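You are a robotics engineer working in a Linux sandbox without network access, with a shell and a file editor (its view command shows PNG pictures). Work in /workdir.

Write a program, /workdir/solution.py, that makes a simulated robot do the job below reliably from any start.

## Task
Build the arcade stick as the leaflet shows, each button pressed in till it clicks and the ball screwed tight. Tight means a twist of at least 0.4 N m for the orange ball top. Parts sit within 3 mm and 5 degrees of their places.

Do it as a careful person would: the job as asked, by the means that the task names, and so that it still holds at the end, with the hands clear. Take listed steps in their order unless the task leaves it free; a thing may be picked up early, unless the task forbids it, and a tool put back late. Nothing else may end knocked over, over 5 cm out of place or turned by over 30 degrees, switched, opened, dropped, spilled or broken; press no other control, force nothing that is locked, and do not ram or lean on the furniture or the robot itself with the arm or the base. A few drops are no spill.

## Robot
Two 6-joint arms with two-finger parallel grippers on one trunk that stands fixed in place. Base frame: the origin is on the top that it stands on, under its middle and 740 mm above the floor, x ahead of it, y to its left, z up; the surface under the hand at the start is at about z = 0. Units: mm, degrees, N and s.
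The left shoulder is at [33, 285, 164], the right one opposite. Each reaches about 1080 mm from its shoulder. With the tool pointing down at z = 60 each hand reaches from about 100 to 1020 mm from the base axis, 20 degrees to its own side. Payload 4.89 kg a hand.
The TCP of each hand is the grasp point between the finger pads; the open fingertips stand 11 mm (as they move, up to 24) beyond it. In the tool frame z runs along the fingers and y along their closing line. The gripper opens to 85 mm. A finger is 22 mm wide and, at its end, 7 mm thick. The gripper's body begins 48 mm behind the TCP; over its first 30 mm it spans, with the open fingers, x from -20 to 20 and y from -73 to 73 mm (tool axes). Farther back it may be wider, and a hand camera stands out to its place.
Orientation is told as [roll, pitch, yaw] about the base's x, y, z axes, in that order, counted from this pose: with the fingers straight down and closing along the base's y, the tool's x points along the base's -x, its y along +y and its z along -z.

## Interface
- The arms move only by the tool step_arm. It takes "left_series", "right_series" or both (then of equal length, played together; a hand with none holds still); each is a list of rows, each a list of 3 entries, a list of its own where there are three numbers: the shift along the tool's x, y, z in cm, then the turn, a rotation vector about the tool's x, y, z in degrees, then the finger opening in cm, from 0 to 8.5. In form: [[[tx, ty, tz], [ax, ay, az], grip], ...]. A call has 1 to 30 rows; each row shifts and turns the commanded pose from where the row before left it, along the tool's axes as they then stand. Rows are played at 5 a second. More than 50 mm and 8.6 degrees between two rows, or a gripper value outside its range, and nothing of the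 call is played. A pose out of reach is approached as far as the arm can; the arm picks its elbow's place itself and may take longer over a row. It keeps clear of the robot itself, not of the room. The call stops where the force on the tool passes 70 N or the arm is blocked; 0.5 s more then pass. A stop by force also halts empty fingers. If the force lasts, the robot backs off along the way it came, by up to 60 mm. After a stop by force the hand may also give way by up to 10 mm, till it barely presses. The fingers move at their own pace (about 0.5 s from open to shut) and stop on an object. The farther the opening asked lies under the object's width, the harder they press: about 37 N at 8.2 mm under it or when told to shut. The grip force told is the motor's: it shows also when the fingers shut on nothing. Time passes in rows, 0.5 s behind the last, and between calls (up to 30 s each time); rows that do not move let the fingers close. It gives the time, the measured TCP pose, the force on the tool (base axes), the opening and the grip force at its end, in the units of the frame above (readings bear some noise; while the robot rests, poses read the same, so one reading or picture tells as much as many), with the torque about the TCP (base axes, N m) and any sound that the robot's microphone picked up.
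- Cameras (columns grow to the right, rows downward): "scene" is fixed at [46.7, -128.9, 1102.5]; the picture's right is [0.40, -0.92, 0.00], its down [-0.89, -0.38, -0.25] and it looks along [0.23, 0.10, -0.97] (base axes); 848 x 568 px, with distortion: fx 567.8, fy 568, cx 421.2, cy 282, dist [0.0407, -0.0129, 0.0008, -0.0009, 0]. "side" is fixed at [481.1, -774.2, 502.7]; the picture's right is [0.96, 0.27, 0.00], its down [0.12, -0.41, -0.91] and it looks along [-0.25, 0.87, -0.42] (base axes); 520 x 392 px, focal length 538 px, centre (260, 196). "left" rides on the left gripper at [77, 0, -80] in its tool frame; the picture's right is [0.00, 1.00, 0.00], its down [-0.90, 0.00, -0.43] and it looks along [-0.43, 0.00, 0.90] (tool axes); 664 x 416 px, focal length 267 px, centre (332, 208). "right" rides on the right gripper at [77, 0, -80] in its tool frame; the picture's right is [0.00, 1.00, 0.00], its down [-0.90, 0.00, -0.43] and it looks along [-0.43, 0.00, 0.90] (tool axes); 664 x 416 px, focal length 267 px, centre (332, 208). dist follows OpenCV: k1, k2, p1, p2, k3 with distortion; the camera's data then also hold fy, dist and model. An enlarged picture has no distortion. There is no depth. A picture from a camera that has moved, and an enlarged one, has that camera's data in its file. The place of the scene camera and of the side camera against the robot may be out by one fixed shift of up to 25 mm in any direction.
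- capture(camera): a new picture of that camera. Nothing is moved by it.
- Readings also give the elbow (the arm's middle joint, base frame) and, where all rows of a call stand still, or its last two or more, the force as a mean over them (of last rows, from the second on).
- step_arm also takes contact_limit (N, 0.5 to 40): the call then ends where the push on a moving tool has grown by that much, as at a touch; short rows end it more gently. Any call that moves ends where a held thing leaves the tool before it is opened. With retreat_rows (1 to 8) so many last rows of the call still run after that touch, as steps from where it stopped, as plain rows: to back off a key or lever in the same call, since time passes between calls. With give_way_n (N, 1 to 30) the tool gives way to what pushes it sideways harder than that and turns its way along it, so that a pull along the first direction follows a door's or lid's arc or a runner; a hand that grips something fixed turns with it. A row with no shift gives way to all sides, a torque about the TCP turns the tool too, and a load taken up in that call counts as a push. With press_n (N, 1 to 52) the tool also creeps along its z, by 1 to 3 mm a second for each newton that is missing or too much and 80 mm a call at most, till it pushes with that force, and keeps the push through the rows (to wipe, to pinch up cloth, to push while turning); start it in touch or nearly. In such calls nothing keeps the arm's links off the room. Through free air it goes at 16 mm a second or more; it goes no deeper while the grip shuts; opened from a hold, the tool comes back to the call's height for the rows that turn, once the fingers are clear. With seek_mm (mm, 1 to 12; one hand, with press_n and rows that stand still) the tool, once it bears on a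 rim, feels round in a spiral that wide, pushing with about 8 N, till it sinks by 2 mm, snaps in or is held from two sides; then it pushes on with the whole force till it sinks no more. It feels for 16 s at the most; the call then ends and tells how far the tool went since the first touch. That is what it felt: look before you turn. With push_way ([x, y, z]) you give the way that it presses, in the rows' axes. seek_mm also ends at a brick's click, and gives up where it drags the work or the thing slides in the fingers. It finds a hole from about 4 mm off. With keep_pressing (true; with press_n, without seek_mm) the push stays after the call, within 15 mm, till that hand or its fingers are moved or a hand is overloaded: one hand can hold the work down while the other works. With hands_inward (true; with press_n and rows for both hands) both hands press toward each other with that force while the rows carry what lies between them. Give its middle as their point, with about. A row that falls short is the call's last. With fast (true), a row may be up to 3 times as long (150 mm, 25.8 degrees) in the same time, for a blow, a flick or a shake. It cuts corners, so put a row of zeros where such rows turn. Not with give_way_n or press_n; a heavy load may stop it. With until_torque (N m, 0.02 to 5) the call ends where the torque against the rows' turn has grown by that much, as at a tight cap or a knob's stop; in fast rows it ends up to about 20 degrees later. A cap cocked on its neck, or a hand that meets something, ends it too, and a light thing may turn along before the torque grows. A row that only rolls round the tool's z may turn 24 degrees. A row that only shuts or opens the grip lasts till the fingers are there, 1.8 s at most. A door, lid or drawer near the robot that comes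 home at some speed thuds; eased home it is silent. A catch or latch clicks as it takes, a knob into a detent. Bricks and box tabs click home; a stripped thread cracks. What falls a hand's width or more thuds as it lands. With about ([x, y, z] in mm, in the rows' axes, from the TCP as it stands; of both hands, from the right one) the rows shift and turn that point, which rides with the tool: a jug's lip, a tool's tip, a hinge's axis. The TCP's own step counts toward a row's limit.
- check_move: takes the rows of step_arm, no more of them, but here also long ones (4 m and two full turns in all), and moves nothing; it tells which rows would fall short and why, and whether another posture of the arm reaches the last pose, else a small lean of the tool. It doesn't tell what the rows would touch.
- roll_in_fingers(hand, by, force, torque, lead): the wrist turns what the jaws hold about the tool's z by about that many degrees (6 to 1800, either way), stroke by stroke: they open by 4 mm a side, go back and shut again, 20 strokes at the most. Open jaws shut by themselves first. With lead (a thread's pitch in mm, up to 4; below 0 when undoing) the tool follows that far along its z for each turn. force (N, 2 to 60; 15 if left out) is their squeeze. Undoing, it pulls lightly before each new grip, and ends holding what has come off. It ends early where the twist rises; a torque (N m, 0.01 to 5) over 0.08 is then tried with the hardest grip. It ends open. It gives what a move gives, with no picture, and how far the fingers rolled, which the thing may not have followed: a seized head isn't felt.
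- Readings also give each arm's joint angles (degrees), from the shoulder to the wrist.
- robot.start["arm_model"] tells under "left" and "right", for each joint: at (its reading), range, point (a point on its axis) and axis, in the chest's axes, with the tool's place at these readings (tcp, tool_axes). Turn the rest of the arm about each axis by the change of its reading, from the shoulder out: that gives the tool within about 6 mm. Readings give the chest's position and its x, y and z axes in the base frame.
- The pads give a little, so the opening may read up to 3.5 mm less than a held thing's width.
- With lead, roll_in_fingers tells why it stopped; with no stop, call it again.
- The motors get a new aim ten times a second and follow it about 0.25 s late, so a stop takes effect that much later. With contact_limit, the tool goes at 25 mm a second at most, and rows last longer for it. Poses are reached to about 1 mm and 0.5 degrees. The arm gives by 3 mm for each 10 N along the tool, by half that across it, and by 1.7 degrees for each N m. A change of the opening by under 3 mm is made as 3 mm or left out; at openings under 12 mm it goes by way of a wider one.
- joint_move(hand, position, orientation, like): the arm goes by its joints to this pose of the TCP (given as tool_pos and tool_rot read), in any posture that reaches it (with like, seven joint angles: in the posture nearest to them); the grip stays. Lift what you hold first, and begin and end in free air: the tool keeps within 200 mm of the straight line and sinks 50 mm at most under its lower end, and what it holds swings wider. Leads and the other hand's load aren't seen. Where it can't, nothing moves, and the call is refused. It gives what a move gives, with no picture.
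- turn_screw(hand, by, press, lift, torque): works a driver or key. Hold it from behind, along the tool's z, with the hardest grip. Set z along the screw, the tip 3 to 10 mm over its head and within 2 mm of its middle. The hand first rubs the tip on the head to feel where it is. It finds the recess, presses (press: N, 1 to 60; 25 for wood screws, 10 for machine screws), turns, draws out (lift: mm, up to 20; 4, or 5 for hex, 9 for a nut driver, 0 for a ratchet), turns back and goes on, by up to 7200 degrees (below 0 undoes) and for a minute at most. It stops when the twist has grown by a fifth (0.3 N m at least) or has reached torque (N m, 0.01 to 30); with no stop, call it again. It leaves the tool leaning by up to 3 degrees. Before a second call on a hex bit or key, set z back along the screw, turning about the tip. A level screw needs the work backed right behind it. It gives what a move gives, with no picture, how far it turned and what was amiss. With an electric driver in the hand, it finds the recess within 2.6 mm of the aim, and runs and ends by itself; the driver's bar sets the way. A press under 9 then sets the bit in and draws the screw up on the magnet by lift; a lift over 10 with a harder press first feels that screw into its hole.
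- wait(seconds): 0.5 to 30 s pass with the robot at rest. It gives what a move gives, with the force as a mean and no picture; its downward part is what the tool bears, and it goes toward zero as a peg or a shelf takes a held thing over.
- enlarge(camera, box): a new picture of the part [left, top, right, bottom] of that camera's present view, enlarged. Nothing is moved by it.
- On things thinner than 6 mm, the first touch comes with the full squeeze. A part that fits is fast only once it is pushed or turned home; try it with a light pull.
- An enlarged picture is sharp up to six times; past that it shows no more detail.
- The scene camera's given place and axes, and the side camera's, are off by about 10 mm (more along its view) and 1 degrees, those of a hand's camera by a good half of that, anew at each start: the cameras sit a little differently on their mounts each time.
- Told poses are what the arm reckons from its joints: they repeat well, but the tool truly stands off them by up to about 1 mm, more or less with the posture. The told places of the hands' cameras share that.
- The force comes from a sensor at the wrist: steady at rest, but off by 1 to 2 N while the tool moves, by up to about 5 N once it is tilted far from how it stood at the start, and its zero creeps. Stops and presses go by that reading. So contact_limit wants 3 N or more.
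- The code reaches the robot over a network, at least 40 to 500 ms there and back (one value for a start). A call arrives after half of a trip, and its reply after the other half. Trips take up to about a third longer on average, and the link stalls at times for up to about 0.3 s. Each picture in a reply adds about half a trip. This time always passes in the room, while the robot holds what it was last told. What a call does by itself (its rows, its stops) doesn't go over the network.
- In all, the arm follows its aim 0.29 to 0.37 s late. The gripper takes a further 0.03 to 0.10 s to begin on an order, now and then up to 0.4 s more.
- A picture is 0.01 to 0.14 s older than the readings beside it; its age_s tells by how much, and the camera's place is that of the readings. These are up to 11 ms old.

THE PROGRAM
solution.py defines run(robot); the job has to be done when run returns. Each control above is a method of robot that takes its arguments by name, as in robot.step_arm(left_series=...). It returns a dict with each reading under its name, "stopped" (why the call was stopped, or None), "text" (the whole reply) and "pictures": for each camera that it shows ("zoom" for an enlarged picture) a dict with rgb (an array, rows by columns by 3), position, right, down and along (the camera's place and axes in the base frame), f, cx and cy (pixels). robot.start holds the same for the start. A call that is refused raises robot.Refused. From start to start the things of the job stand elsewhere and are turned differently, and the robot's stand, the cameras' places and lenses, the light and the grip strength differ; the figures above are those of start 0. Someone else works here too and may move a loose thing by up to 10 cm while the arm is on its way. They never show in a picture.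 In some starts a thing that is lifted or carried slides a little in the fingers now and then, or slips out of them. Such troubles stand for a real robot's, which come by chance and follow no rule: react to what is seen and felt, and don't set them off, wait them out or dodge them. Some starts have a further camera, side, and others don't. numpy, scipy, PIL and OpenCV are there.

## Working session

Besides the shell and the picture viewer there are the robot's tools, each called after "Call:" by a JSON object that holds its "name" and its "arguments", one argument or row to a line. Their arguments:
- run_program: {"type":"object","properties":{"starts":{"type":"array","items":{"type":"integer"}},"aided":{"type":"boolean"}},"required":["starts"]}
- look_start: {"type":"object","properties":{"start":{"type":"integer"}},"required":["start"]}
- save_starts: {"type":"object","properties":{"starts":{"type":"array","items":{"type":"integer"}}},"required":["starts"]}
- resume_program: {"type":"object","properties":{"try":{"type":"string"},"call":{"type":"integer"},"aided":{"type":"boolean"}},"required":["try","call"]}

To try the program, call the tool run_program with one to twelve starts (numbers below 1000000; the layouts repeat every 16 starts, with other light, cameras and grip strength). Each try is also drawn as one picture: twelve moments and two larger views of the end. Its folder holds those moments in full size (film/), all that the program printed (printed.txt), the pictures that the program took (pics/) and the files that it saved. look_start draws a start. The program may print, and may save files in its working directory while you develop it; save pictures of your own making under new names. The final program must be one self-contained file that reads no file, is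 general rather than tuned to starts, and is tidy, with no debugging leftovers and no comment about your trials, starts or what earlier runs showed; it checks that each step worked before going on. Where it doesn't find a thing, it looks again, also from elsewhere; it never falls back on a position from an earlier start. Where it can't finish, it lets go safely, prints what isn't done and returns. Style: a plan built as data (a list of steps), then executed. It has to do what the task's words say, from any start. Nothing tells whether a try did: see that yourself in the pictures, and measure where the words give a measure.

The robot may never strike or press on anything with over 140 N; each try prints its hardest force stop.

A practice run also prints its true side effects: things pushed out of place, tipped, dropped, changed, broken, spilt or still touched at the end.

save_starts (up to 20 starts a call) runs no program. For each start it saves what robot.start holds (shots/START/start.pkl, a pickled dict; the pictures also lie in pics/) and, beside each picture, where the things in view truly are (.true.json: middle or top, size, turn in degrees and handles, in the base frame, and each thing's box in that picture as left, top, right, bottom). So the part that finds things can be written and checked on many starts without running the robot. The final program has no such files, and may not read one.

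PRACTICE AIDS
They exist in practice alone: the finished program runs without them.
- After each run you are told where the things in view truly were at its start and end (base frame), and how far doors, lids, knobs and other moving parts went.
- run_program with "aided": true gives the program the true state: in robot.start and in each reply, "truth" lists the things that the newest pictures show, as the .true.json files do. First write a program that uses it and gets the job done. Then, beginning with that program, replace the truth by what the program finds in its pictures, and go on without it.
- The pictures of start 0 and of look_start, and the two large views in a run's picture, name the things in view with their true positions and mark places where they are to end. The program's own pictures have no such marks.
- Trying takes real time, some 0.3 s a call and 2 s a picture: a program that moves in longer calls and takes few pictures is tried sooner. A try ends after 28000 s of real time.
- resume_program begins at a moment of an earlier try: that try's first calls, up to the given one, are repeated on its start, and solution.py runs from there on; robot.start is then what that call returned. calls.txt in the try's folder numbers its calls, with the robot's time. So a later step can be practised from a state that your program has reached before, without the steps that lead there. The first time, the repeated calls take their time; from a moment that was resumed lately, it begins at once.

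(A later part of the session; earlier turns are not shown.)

Call:
{"name": "run_program", "arguments": {
  "starts": [212,213,214,215,216,217,218,219,220,221,234,250],
  "aided": false
}}

```text
start 212: the program ran to its end; ended at 675 s after 486 calls; force stops 0; side effects: none; picture: runs/045_start212/film.png
truly, at the start (base frame, mm): lever sleeve middle [413.0, 165.0, 15.0], turned 143.0 degrees; dust washer middle [273.0, 199.0, 23.0], turned -102.0 degrees; small white button middle [144.0, 10.0, 15.0], turned -6.0 degrees; orange ball top middle [368.0, 286.0, 17.0], turned -51.0 degrees; red arcade button middle [130.0, -139.0, 15.0], turned 175.0 degrees; red arcade button middle [359.0, -279.0, 15.0], turned -154.0 degrees; yellow arcade button middle [437.0, -15.0, 15.0], turned -161.0 degrees; yellow arcade button middle [373.0, -341.0, 15.0], turned 82.0 degrees; blue arcade button middle [353.0, -222.0, 15.0], turned -82.0 degrees; blue arcade button middle [47.0, -126.0, 15.0], turned -30.0 degrees; arcade stick leaflet middle [605.0, -89.0, 133.0], turned -88.0 degrees; brass nut middle [375.0, -390.0, 6.0], turned -90.0 degrees; key switch middle [292.0, -365.0, 13.0], turned -90.0 degrees; brass nut middle [375.0, -445.0, 6.0], turned -90.0 degrees; key switch middle [292.0, -405.0, 13.0], turned -90.0 degrees; key switch middle [248.0, -365.0, 13.0], turned -90.0 degrees
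truly, at the end (base frame, mm): lever sleeve middle [294.0, 67.0, 67.0], turned 146.0 degrees; dust washer middle [294.0, 66.0, 53.0], turned -86.0 degrees; small white button middle [351.0, 22.0, 45.0], turned 34.0 degrees; orange ball top middle [294.0, 67.0, 98.0], turned -55.0 degrees; red arcade button middle [302.0, -27.0, 45.0], turned 169.0 degrees; red arcade button middle [259.0, -27.0, 45.0], turned -152.0 degrees; yellow arcade button middle [310.0, -68.0, 45.0], turned -117.0 degrees; yellow arcade button middle [267.0, -68.0, 45.0], turned 79.0 degrees; blue arcade button middle [311.0, -109.0, 45.0], turned -78.0 degrees; blue arcade button middle [268.0, -109.0, 45.0], turned -34.0 degrees; arcade stick case middle [299.0, -15.0, 46.0], turned -89.0 degrees; peg board middle [273.0, 199.0, 13.0], turned -102.0 degrees; arcade stick leaflet middle [605.0, -89.0, 133.0], turned -88.0 degrees
The arcade stick is built.

start 213: the program ran to its end; ended at 728 s after 522 calls; force stops 0; side effects: none; picture: runs/045_start213/film.png
truly, at the start (base frame, mm): lever sleeve middle [433.0, 278.0, 15.0], turned -158.0 degrees; dust washer middle [240.0, 211.0, 23.0], turned -106.0 degrees; small white button middle [272.0, 328.0, 15.0], turned 44.0 degrees; orange ball top middle [172.0, 299.0, 17.0], turned 36.0 degrees; red arcade button middle [229.0, -307.0, 15.0], turned -27.0 degrees; red arcade button middle [315.0, -282.0, 15.0], turned -14.0 degrees; yellow arcade button middle [139.0, -82.0, 15.0], turned -23.0 degrees; yellow arcade button middle [453.0, -70.0, 15.0], turned -115.0 degrees; blue arcade button middle [101.0, -262.0, 15.0], turned 57.0 degrees; blue arcade button middle [445.0, -161.0, 15.0], turned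 -59.0 degrees; arcade stick leaflet middle [593.0, 72.0, 133.0], turned -90.0 degrees; keypad leaflet middle [604.0, -610.0, 133.0], turned -90.0 degrees; brass nut middle [375.0, -390.0, 6.0], turned -90.0 degrees; brass nut middle [375.0, -445.0, 6.0], turned -90.0 degrees; key switch middle [292.0, -365.0, 13.0], turned -90.0 degrees
truly, at the end (base frame, mm): lever sleeve middle [295.0, 67.0, 67.0], turned -165.0 degrees; dust washer middle [294.0, 66.0, 53.0], turned -135.0 degrees; small white button middle [351.0, 21.0, 45.0], turned 44.0 degrees; orange ball top middle [295.0, 67.0, 98.0], turned -26.0 degrees; red arcade button middle [260.0, -27.0, 45.0], turned -11.0 degrees; red arcade button middle [303.0, -27.0, 45.0], turned -11.0 degrees; yellow arcade button middle [268.0, -68.0, 45.0], turned -23.0 degrees; yellow arcade button middle [311.0, -68.0, 45.0], turned -116.0 degrees; blue arcade button middle [268.0, -109.0, 45.0], turned 130.0 degrees; blue arcade button middle [311.0, -109.0, 45.0], turned -57.0 degrees; arcade stick case middle [299.0, -15.0, 46.0], turned -90.0 degrees; peg board middle [240.0, 211.0, 13.0], turned -106.0 degrees; arcade stick leaflet middle [593.0, 72.0, 133.0], turned -90.0 degrees
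The arcade stick is built.

start 214: the program ran to its end; ended at 748 s after 528 calls; force stops 0; side effects: none; picture: runs/045_start214/film.png
truly, at the start (base frame, mm): lever sleeve middle [102.0, 38.0, 15.0], turned -81.0 degrees; dust washer middle [175.0, 210.0, 23.0], turned -87.0 degrees; small white button middle [75.0, -140.0, 15.0], turned 128.0 degrees; orange ball top middle [314.0, 298.0, 17.0], turned -129.0 degrees; red arcade button middle [194.0, -304.0, 15.0], turned 123.0 degrees; red arcade button middle [370.0, -291.0, 15.0], turned -122.0 degrees; yellow arcade button middle [388.0, -106.0, 15.0], turned -87.0 degrees; yellow arcade button middle [414.0, 0.0, 15.0], turned -139.0 degrees; blue arcade button middle [398.0, -177.0, 15.0], turned 38.0 degrees; blue arcade button middle [261.0, -226.0, 15.0], turned 64.0 degrees; keypad leaflet middle [554.0, -610.0, 133.0], turned -90.0 degrees; switch plate middle [363.0, -610.0, 17.0], turned -90.0 degrees; board rest middle [325.0, -610.0, 7.0], turned -90.0 degrees; circuit board middle [287.0, -610.0, 24.0], turned -90.0 degrees; arcade stick leaflet middle [563.0, -23.0, 133.0], turned -89.0 degrees; brass nut middle [325.0, -445.0, 6.0], turned -90.0 degrees
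truly, at the end (base frame, mm): lever sleeve middle [245.0, 67.0, 67.0], turned 60.0 degrees; dust washer middle [244.0, 67.0, 53.0], turned -86.0 degrees; small white button middle [301.0, 21.0, 45.0], turned 123.0 degrees; orange ball top middle [245.0, 67.0, 98.0], turned -117.0 degrees; red arcade button middle [210.0, -27.0, 45.0], turned 101.0 degrees; red arcade button middle [253.0, -27.0, 45.0], turned -124.0 degrees; yellow arcade button middle [218.0, -68.0, 45.0], turned -84.0 degrees; yellow arcade button middle [261.0, -68.0, 45.0], turned -140.0 degrees; blue arcade button middle [218.0, -109.0, 45.0], turned 33.0 degrees; blue arcade button middle [261.0, -109.0, 45.0], turned 62.0 degrees; arcade stick case middle [250.0, -15.0, 46.0], turned -90.0 degrees; peg board middle [175.0, 210.0, 13.0], turned -87.0 degrees; arcade stick leaflet middle [563.0, -23.0, 133.0], turned -89.0 degrees
red button: the red button is no longer where it was
The arcade stick is built.

start 215: the program ran to its end; ended at 732 s after 523 calls; force stops 0; side effects: none; picture: runs/045_start215/film.png
truly, at the start (base frame, mm): lever sleeve middle [328.0, 300.0, 15.0], turned -94.0 degrees; dust washer middle [190.0, 191.0, 23.0], turned -86.0 degrees; small white button middle [366.0, 209.0, 15.0], turned 177.0 degrees; orange ball top middle [158.0, 50.0, 17.0], turned 30.0 degrees; red arcade button middle [442.0, -167.0, 15.0], turned 25.0 degrees; red arcade button middle [397.0, -306.0, 15.0], turned 90.0 degrees; yellow arcade button middle [297.0, -295.0, 15.0], turned -130.0 degrees; yellow arcade button middle [436.0, -52.0, 15.0], turned 98.0 degrees; blue arcade button middle [288.0, -220.0, 15.0], turned -4.0 degrees; blue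 arcade button middle [351.0, -231.0, 15.0], turned -51.0 degrees; arcade stick leaflet middle [599.0, -45.0, 133.0], turned -94.0 degrees; keypad leaflet middle [604.0, -610.0, 133.0], turned -90.0 degrees; brass nut middle [375.0, -390.0, 6.0], turned -90.0 degrees; brass nut middle [375.0, -445.0, 6.0], turned -90.0 degrees; arcade stick case middle [300.0, -15.0, 46.0], turned -90.0 degrees
truly, at the end (base frame, mm): lever sleeve middle [295.0, 67.0, 67.0], turned -90.0 degrees; dust washer middle [295.0, 67.0, 53.0], turned -84.0 degrees; small white button middle [352.0, 21.0, 45.0], turned 174.0 degrees; orange ball top middle [295.0, 67.0, 98.0], turned 17.0 degrees; red arcade button middle [303.0, -27.0, 45.0], turned 21.0 degrees; red arcade button middle [260.0, -27.0, 45.0], turned 90.0 degrees; yellow arcade button middle [268.0, -68.0, 45.0], turned -126.0 degrees; yellow arcade button middle [311.0, -68.0, 45.0], turned 102.0 degrees; blue arcade button middle [311.0, -109.0, 45.0], turned -6.0 degrees; blue arcade button middle [268.0, -109.0, 45.0], turned -54.0 degrees; arcade stick case middle [300.0, -15.0, 46.0], turned -90.0 degrees; peg board middle [190.0, 191.0, 13.0], turned -86.0 degrees; arcade stick leaflet middle [599.0, -45.0, 133.0], turned -94.0 degrees
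red button: the red button is no longer where it was
The arcade stick is built.

start 216: the program ran to its end; ended at 785 s after 572 calls; force stops 0; side effects: none; picture: runs/045_start216/film.png
truly, at the start (base frame, mm): lever sleeve middle [425.0, 146.0, 15.0], turned -99.0 degrees; dust washer middle [378.0, 259.0, 23.0], turned -85.0 degrees; small white button middle [470.0, 117.0, 15.0], turned 162.0 degrees; orange ball top middle [438.0, 63.0, 17.0], turned -170.0 degrees; red arcade button middle [122.0, -190.0, 15.0], turned -37.0 degrees; red arcade button middle [135.0, 13.0, 15.0], turned -45.0 degrees; yellow arcade button middle [263.0, -211.0, 15.0], turned -89.0 degrees; yellow arcade button middle [446.0, -7.0, 15.0], turned -76.0 degrees; blue arcade button middle [96.0, -64.0, 15.0], turned -114.0 degrees; blue arcade button middle [215.0, -290.0, 15.0], turned -21.0 degrees; arcade stick leaflet middle [606.0, -51.0, 133.0], turned -89.0 degrees; brass nut middle [375.0, -390.0, 6.0], turned -90.0 degrees; brass nut middle [375.0, -445.0, 6.0], turned -90.0 degrees; key switch middle [292.0, -365.0, 13.0], turned -90.0 degrees; key switch middle [292.0, -405.0, 13.0], turned -90.0 degrees; key switch middle [248.0, -365.0, 13.0], turned -90.0 degrees
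truly, at the end (base frame, mm): lever sleeve middle [294.0, 66.0, 67.0], turned -91.0 degrees; dust washer middle [294.0, 66.0, 53.0], turned -83.0 degrees; small white button middle [351.0, 21.0, 45.0], turned 167.0 degrees; orange ball top middle [294.0, 67.0, 98.0], turned 149.0 degrees; red arcade button middle [302.0, -27.0, 45.0], turned -32.0 degrees; red arcade button middle [259.0, -27.0, 45.0], turned -99.0 degrees; yellow arcade button middle [267.0, -68.0, 45.0], turned -54.0 degrees; yellow arcade button middle [310.0, -68.0, 45.0], turned -79.0 degrees; blue arcade button middle [311.0, -109.0, 45.0], turned 148.0 degrees; blue arcade button middle [268.0, -109.0, 45.0], turned -19.0 degrees; arcade stick case middle [299.0, -15.0, 46.0], turned -90.0 degrees; peg board middle [378.0, 259.0, 13.0], turned -85.0 degrees; arcade stick leaflet middle [606.0, -51.0, 133.0], turned -89.0 degrees
red button: the right arm was stopped on its way
red button: the red button slipped out of the fingers
The arcade stick is built.

start 217: the program ran to its end; ended at 1066 s after 589 calls; force stops 0; side effects: none; picture: runs/045_start217/film.png
truly, at the start (base frame, mm): lever sleeve middle [176.0, 192.0, 15.0], turned 138.0 degrees; dust washer middle [302.0, 264.0, 23.0], turned -62.0 degrees; small white button middle [375.0, 158.0, 15.0], turned 76.0 degrees; orange ball top middle [448.0, 238.0, 17.0], turned -108.0 degrees; red arcade button middle [165.0, -176.0, 15.0], turned 117.0 degrees; red arcade button middle [440.0, 103.0, 15.0], turned 174.0 degrees; yellow arcade button middle [251.0, -219.0, 15.0], turned -34.0 degrees; yellow arcade button middle [98.0, -250.0, 15.0], turned -153.0 degrees; blue arcade button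 middle [332.0, -208.0, 15.0], turned 54.0 degrees; blue arcade button middle [90.0, -29.0, 15.0], turned 103.0 degrees; arcade stick leaflet middle [576.0, -8.0, 133.0], turned -90.0 degrees; keypad leaflet middle [604.0, -610.0, 133.0], turned -90.0 degrees; brass nut middle [375.0, -445.0, 6.0], turned -90.0 degrees; brass nut middle [375.0, -390.0, 6.0], turned -90.0 degrees; switch plate middle [413.0, -610.0, 17.0], turned -90.0 degrees; board rest middle [375.0, -610.0, 7.0], turned -90.0 degrees
truly, at the end (base frame, mm): lever sleeve middle [294.0, 67.0, 67.0], turned 121.0 degrees; dust washer middle [294.0, 66.0, 53.0], turned -91.0 degrees; small white button middle [351.0, 21.0, 45.0], turned 4.0 degrees; orange ball top middle [295.0, 67.0, 98.0], turned 138.0 degrees; red arcade button middle [259.0, -27.0, 45.0], turned 123.0 degrees; red arcade button middle [302.0, -27.0, 45.0], turned 148.0 degrees; yellow arcade button middle [311.0, -68.0, 45.0], turned -33.0 degrees; yellow arcade button middle [268.0, -68.0, 45.0], turned -139.0 degrees; blue arcade button middle [311.0, -109.0, 45.0], turned 102.0 degrees; blue arcade button middle [268.0, -109.0, 45.0], turned 102.0 degrees; arcade stick case middle [299.0, -15.0, 46.0], turned -90.0 degrees; arcade stick leaflet middle [576.0, -8.0, 133.0], turned -90.0 degrees; peg board middle [302.0, 264.0, 13.0], turned -62.0 degrees
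red button: the red button is no longer where it was
The arcade stick is built.

start 218: the program ran to its end; ended at 961 s after 544 calls; force stops 0; side effects: none; picture: runs/045_start218/film.png
truly, at the start (base frame, mm): lever sleeve middle [151.0, 94.0, 15.0], turned -21.0 degrees; dust washer middle [310.0, 235.0, 23.0], turned -90.0 degrees; small white button middle [308.0, 335.0, 15.0], turned 104.0 degrees; orange ball top middle [200.0, 162.0, 17.0], turned 26.0 degrees; red arcade button middle [293.0, -285.0, 15.0], turned -132.0 degrees; red arcade button middle [159.0, -15.0, 15.0], turned -64.0 degrees; yellow arcade button middle [98.0, -238.0, 15.0], turned -65.0 degrees; yellow arcade button middle [544.0, -227.0, 15.0], turned 84.0 degrees; blue arcade button middle [281.0, -199.0, 15.0], turned 103.0 degrees; blue arcade button middle [362.0, -262.0, 15.0], turned -41.0 degrees; arcade stick leaflet middle [522.0, 43.0, 133.0], turned -89.0 degrees; brass nut middle [375.0, -390.0, 6.0], turned -90.0 degrees; brass nut middle [375.0, -445.0, 6.0], turned -90.0 degrees; key switch middle [292.0, -365.0, 13.0], turned -90.0 degrees; key switch middle [292.0, -405.0, 13.0], turned -90.0 degrees; key switch middle [248.0, -365.0, 13.0], turned -90.0 degrees
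truly, at the end (base frame, mm): lever sleeve middle [294.0, 66.0, 67.0], turned -33.0 degrees; dust washer middle [293.0, 66.0, 53.0], turned -115.0 degrees; small white button middle [351.0, 21.0, 45.0], turned 102.0 degrees; orange ball top middle [294.0, 66.0, 98.0], turned 10.0 degrees; red arcade button middle [259.0, -28.0, 45.0], turned -125.0 degrees; red arcade button middle [302.0, -27.0, 45.0], turned -103.0 degrees; yellow arcade button middle [310.0, -68.0, 45.0], turned -62.0 degrees; yellow arcade button middle [267.0, -69.0, 45.0], turned 79.0 degrees; blue arcade button middle [311.0, -109.0, 45.0], turned 178.0 degrees; blue arcade button middle [268.0, -110.0, 45.0], turned -36.0 degrees; arcade stick case middle [299.0, -16.0, 46.0], turned -90.0 degrees; peg board middle [310.0, 235.0, 13.0], turned -90.0 degrees; arcade stick leaflet middle [522.0, 43.0, 133.0], turned -89.0 degrees
The arcade stick is built.

start 219: the program ran to its end; ended at 725 s after 502 calls; force stops 0; side effects: none; picture: runs/045_start219/film.png
truly, at the start (base frame, mm): lever sleeve middle [202.0, 166.0, 15.0], turned 47.0 degrees; dust washer middle [391.0, 266.0, 23.0], turned -104.0 degrees; small white button middle [277.0, 167.0, 15.0], turned 94.0 degrees; orange ball top middle [462.0, 165.0, 17.0], turned 106.0 degrees; red arcade button middle [279.0, -231.0, 15.0], turned -104.0 degrees; red arcade button middle [155.0, -138.0, 15.0], turned -170.0 degrees; yellow arcade button middle [352.0, -219.0, 15.0], turned -128.0 degrees; yellow arcade button middle [189.0, -224.0, 15.0], turned -29.0 degrees; blue arcade button middle [427.0, -192.0, 15.0], turned 19.0 degrees; blue arcade button middle [403.0, -317.0, 15.0],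 turned -163.0 degrees; arcade stick leaflet middle [602.0, 16.0, 133.0], turned -92.0 degrees; keypad leaflet middle [604.0, -610.0, 133.0], turned -90.0 degrees; peg board middle [391.0, 266.0, 13.0], turned -104.0 degrees; brass nut middle [375.0, -390.0, 6.0], turned -90.0 degrees; brass nut middle [375.0, -445.0, 6.0], turned -90.0 degrees
truly, at the end (base frame, mm): lever sleeve middle [294.0, 67.0, 67.0], turned 61.0 degrees; dust washer middle [294.0, 66.0, 53.0], turned -43.0 degrees; small white button middle [351.0, 21.0, 45.0], turned 169.0 degrees; orange ball top middle [295.0, 67.0, 98.0], turned 108.0 degrees; red arcade button middle [259.0, -27.0, 45.0], turned -101.0 degrees; red arcade button middle [302.0, -27.0, 45.0], turned -169.0 degrees; yellow arcade button middle [311.0, -68.0, 45.0], turned -123.0 degrees; yellow arcade button middle [268.0, -68.0, 45.0], turned -32.0 degrees; blue arcade button middle [311.0, -109.0, 45.0], turned 19.0 degrees; blue arcade button middle [268.0, -109.0, 45.0], turned -166.0 degrees; arcade stick case middle [299.0, -15.0, 46.0], turned -90.0 degrees; peg board middle [391.0, 266.0, 13.0], turned -104.0 degrees; arcade stick leaflet middle [602.0, 16.0, 133.0], turned -92.0 degrees
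The arcade stick is built.

start 220: the program ran to its end; ended at 855 s after 573 calls; force stops 0; side effects: none; picture: runs/045_start220/film.png
truly, at the start (base frame, mm): lever sleeve middle [429.0, 183.0, 15.0], turned 86.0 degrees; dust washer middle [325.0, 316.0, 23.0], turned -94.0 degrees; small white button middle [161.0, 260.0, 15.0], turned 24.0 degrees; orange ball top middle [295.0, 437.0, 17.0], turned 65.0 degrees; red arcade button middle [7.0, -103.0, 15.0], turned -6.0 degrees; red arcade button middle [297.0, -193.0, 15.0], turned 77.0 degrees; yellow arcade button middle [248.0, -111.0, 15.0], turned 143.0 degrees; yellow arcade button middle [445.0, -15.0, 15.0], turned -22.0 degrees; blue arcade button middle [116.0, -184.0, 15.0], turned -154.0 degrees; blue arcade button middle [427.0, 123.0, 15.0], turned 27.0 degrees; arcade stick leaflet middle [595.0, 5.0, 133.0], turned -88.0 degrees; brass nut middle [375.0, -290.0, 6.0], turned -90.0 degrees; peg board middle [325.0, 316.0, 13.0], turned -94.0 degrees; arcade stick case middle [300.0, 85.0, 46.0], turned -90.0 degrees; brass nut middle [375.0, -345.0, 6.0], turned -90.0 degrees; key switch middle [292.0, -265.0, 13.0], turned -90.0 degrees
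truly, at the end (base frame, mm): lever sleeve middle [294.0, 168.0, 67.0], turned 60.0 degrees; dust washer middle [295.0, 168.0, 53.0], turned -95.0 degrees; small white button middle [351.0, 122.0, 45.0], turned 24.0 degrees; orange ball top middle [295.0, 168.0, 98.0], turned -35.0 degrees; red arcade button middle [259.0, 73.0, 45.0], turned -55.0 degrees; red arcade button middle [302.0, 74.0, 45.0], turned 80.0 degrees; yellow arcade button middle [267.0, 32.0, 45.0], turned -167.0 degrees; yellow arcade button middle [310.0, 33.0, 45.0], turned -22.0 degrees; blue arcade button middle [268.0, -9.0, 45.0], turned -152.0 degrees; blue arcade button middle [311.0, -8.0, 45.0], turned 13.0 degrees; arcade stick case middle [299.0, 86.0, 46.0], turned -90.0 degrees; peg board middle [325.0, 316.0, 13.0], turned -94.0 degrees; arcade stick leaflet middle [595.0, 5.0, 133.0], turned -88.0 degrees
ball top: the ball top is no longer where it was
The arcade stick is built.

start 221: the program ran to its end; ended at 757 s after 527 calls; force stops 0; side effects: none; picture: runs/045_start221/film.png
truly, at the start (base frame, mm): lever sleeve middle [129.0, 170.0, 15.0], turned -96.0 degrees; dust washer middle [249.0, 250.0, 23.0], turned -110.0 degrees; small white button middle [414.0, 192.0, 15.0], turned 25.0 degrees; orange ball top middle [372.0, 259.0, 17.0], turned 18.0 degrees; red arcade button middle [402.0, -183.0, 15.0], turned -39.0 degrees; red arcade button middle [422.0, 39.0, 15.0], turned -175.0 degrees; yellow arcade button middle [232.0, -168.0, 15.0], turned 20.0 degrees; yellow arcade button middle [93.0, -155.0, 15.0], turned 167.0 degrees; blue arcade button middle [418.0, -40.0, 15.0], turned 18.0 degrees; blue arcade button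 middle [88.0, -19.0, 15.0], turned -15.0 degrees; arcade stick leaflet middle [570.0, 17.0, 133.0], turned -90.0 degrees; peg board middle [249.0, 250.0, 13.0], turned -110.0 degrees; brass nut middle [325.0, -340.0, 6.0], turned -90.0 degrees; brass nut middle [325.0, -395.0, 6.0], turned -90.0 degrees; keypad leaflet middle [554.0, -560.0, 133.0], turned -90.0 degrees; key switch middle [242.0, -315.0, 13.0], turned -90.0 degrees
truly, at the end (base frame, mm): lever sleeve middle [245.0, 117.0, 67.0], turned -106.0 degrees; dust washer middle [246.0, 117.0, 53.0], turned -46.0 degrees; small white button middle [302.0, 71.0, 45.0], turned 27.0 degrees; orange ball top middle [246.0, 117.0, 98.0], turned 51.0 degrees; red arcade button middle [210.0, 23.0, 45.0], turned -34.0 degrees; red arcade button middle [253.0, 23.0, 45.0], turned -172.0 degrees; yellow arcade button middle [261.0, -18.0, 45.0], turned 19.0 degrees; yellow arcade button middle [218.0, -18.0, 45.0], turned 170.0 degrees; blue arcade button middle [218.0, -59.0, 45.0], turned 16.0 degrees; blue arcade button middle [261.0, -59.0, 45.0], turned -33.0 degrees; arcade stick case middle [250.0, 35.0, 46.0], turned -90.0 degrees; peg board middle [249.0, 250.0, 13.0], turned -110.0 degrees; arcade stick leaflet middle [570.0, 17.0, 133.0], turned -90.0 degrees
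The arcade stick is built.

start 234: the program ran to its end; ended at 775 s after 536 calls; force stops 0; side effects: none; picture: runs/045_start234/film.png
truly, at the start (base frame, mm): lever sleeve middle [151.0, 94.0, 15.0], turned -21.0 degrees; dust washer middle [310.0, 235.0, 23.0], turned -90.0 degrees; small white button middle [308.0, 335.0, 15.0], turned 104.0 degrees; orange ball top middle [200.0, 162.0, 17.0], turned 26.0 degrees; red arcade button middle [293.0, -285.0, 15.0], turned -132.0 degrees; red arcade button middle [159.0, -15.0, 15.0], turned -64.0 degrees; yellow arcade button middle [98.0, -238.0, 15.0], turned -65.0 degrees; yellow arcade button middle [544.0, -227.0, 15.0], turned 84.0 degrees; blue arcade button middle [281.0, -200.0, 15.0], turned 103.0 degrees; blue arcade button middle [362.0, -262.0, 15.0], turned -41.0 degrees; arcade stick leaflet middle [522.0, 43.0, 133.0], turned -89.0 degrees; keypad leaflet middle [604.0, -610.0, 133.0], turned -90.0 degrees; arcade stick case middle [300.0, -15.0, 46.0], turned -90.0 degrees; switch plate middle [413.0, -610.0, 17.0], turned -90.0 degrees; brass nut middle [375.0, -445.0, 6.0], turned -90.0 degrees; brass nut middle [375.0, -390.0, 6.0], turned -90.0 degrees
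truly, at the end (base frame, mm): lever sleeve middle [295.0, 67.0, 67.0], turned -33.0 degrees; dust washer middle [295.0, 67.0, 53.0], turned -89.0 degrees; small white button middle [351.0, 21.0, 45.0], turned 102.0 degrees; orange ball top middle [295.0, 67.0, 98.0], turned 13.0 degrees; red arcade button middle [259.0, -27.0, 45.0], turned -129.0 degrees; red arcade button middle [302.0, -27.0, 45.0], turned -108.0 degrees; yellow arcade button middle [311.0, -68.0, 45.0], turned -64.0 degrees; yellow arcade button middle [268.0, -68.0, 45.0], turned 56.0 degrees; blue arcade button middle [268.0, -109.0, 45.0], turned 178.0 degrees; blue arcade button middle [311.0, -109.0, 45.0], turned -28.0 degrees; arcade stick case middle [299.0, -15.0, 46.0], turned -90.0 degrees; peg board middle [310.0, 235.0, 13.0], turned -90.0 degrees; arcade stick leaflet middle [522.0, 43.0, 133.0], turned -89.0 degrees
The arcade stick is built.

start 250: the program ran to its end; ended at 758 s after 547 calls; force stops 0; side effects: none; picture: runs/045_start250/film.png
truly, at the start (base frame, mm): lever sleeve middle [151.0, 94.0, 15.0], turned -21.0 degrees; dust washer middle [310.0, 235.0, 23.0], turned -90.0 degrees; small white button middle [308.0, 335.0, 15.0], turned 104.0 degrees; orange ball top middle [200.0, 162.0, 17.0], turned 26.0 degrees; red arcade button middle [293.0, -285.0, 15.0], turned -132.0 degrees; red arcade button middle [159.0, -15.0, 15.0], turned -64.0 degrees; yellow arcade button middle [98.0, -238.0, 15.0], turned -65.0 degrees; yellow arcade button middle [544.0, -227.0, 15.0], turned 84.0 degrees; blue arcade button middle [281.0, -199.0, 15.0], turned 103.0 degrees; blue arcade button middle [362.0, -262.0, 15.0], turned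 -41.0 degrees; arcade stick leaflet middle [522.0, 43.0, 133.0], turned -89.0 degrees; brass nut middle [375.0, -390.0, 6.0], turned -90.0 degrees; brass nut middle [375.0, -445.0, 6.0], turned -90.0 degrees; keypad leaflet middle [604.0, -610.0, 133.0], turned -90.0 degrees; key switch middle [292.0, -365.0, 13.0], turned -90.0 degrees; key switch middle [292.0, -405.0, 13.0], turned -90.0 degrees
truly, at the end (base frame, mm): lever sleeve middle [295.0, 67.0, 67.0], turned -30.0 degrees; dust washer middle [295.0, 66.0, 53.0], turned -90.0 degrees; small white button middle [351.0, 21.0, 45.0], turned 101.0 degrees; orange ball top middle [295.0, 67.0, 98.0], turned 13.0 degrees; red arcade button middle [259.0, -27.0, 45.0], turned -129.0 degrees; red arcade button middle [302.0, -27.0, 45.0], turned -104.0 degrees; yellow arcade button middle [311.0, -68.0, 45.0], turned -63.0 degrees; yellow arcade button middle [268.0, -68.0, 45.0], turned 71.0 degrees; blue arcade button middle [311.0, -109.0, 45.0], turned 177.0 degrees; blue arcade button middle [268.0, -109.0, 45.0], turned -35.0 degrees; arcade stick case middle [299.0, -15.0, 46.0], turned -90.0 degrees; arcade stick leaflet middle [522.0, 43.0, 133.0], turned -89.0 degrees; peg board middle [310.0, 235.0, 13.0], turned -90.0 degrees
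yellow button: the yellow button slipped out of the fingers
The arcade stick is built.
```

View /workdir/runs/045_start216/film.png

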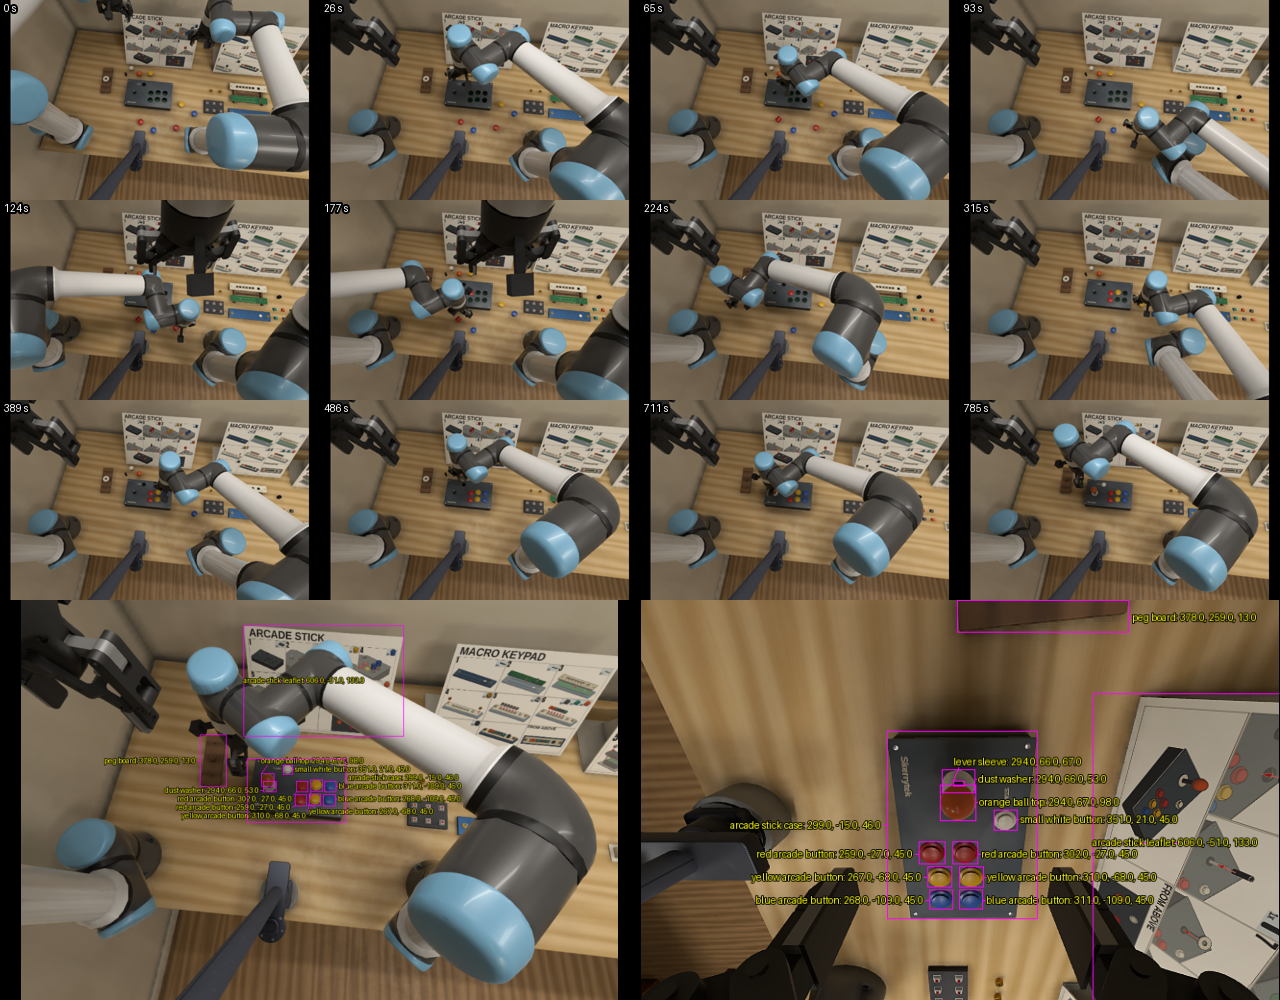

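```bash
cd /workdir; md5sum solution.py runs/045_start216/solution.py; grep -nE "open\(|pickle|truth|imwrite|Spy|import " solution.py; grep -n "print(" solution.py; grep -nE "#" solution.py | grep -v "# -----" | cut -c1-150; cat runs/045_*/printed.txt | sort | uniq -c
```

```text
919baa765f0e11d042d87f5fe3a631f3  solution.py
919baa765f0e11d042d87f5fe3a631f3  runs/045_start216/solution.py
2:from collections import deque
3:from dataclasses import dataclass, field, replace
4:from itertools import cycle, islice, product
6:import cv2
7:import numpy as np
8:from scipy import ndimage
9:from scipy.spatial.transform import Rotation
1573:                print(f"{step.kind.name}: {trouble}")
1614:        print(f"Stopped: {trouble}. Not done: {', '.join(step.kind.name for step in to_do)}.")
1616:        print("The arcade stick is built.")
11:# The robot (mm).
15:SMALL_THINGS = 45.0  # the height of what lies about on the table
16:CRUISE, OVER_ALL = 135.0, 335.0  # heights at which the fingers clear the case, and the leaflets too
18:# The case, in its own frame: x points away from the player, y to the lever's side.
24:# A leaflet, in its own frame: from the middle of its foot, x points to its back.
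26:LEAFLET_DOUBT = 10.0  # how far its ends may be from where they are seen
30:# A pose is [x, y, z, yaw, pitch, roll] of a tool, in mm and degrees.
270:# Colours as tests on redness, blueness and brightness, all as logarithms against the table's wood.
281:# How those three change from a part of a colour to what lies around it.
618:    if part.bottom < 0:  # nothing reaches into the table: the outline lies on an inner edge
871:        filled = (balls[:, :2] + balls[:, 3:]).max(axis=0)  # no wall stands where the arms already are
955:    MARGIN, UNFELT = 14.0, 10.0  # room to spare, and more of it for the links, whose touch no sensor feels
969:        lift = (0, 0, 16, 0) * (hand[..., 3:] < 20)  # fingers are meant to come close to what lies below
1036:# Rounds over the table: which arm (0 is the right one), and its camera's x, y, z, yaw and pitch at each stop.
1447:    TIGHT, NIP = 0.55, 0.7  # N m: what must be felt, and what is added if the fingers can hold it
1513:        if kind is not WASHER:  # lying flat, it could not be taken up again
     12 The arcade stick is built.
      1 ball top: the ball top is no longer where it was
      3 red button: the red button is no longer where it was
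      1 red button: the red button slipped out of the fingers
      1 red button: the right arm was stopped on its way
      1 yellow button: the yellow button slipped out of the fingers
```

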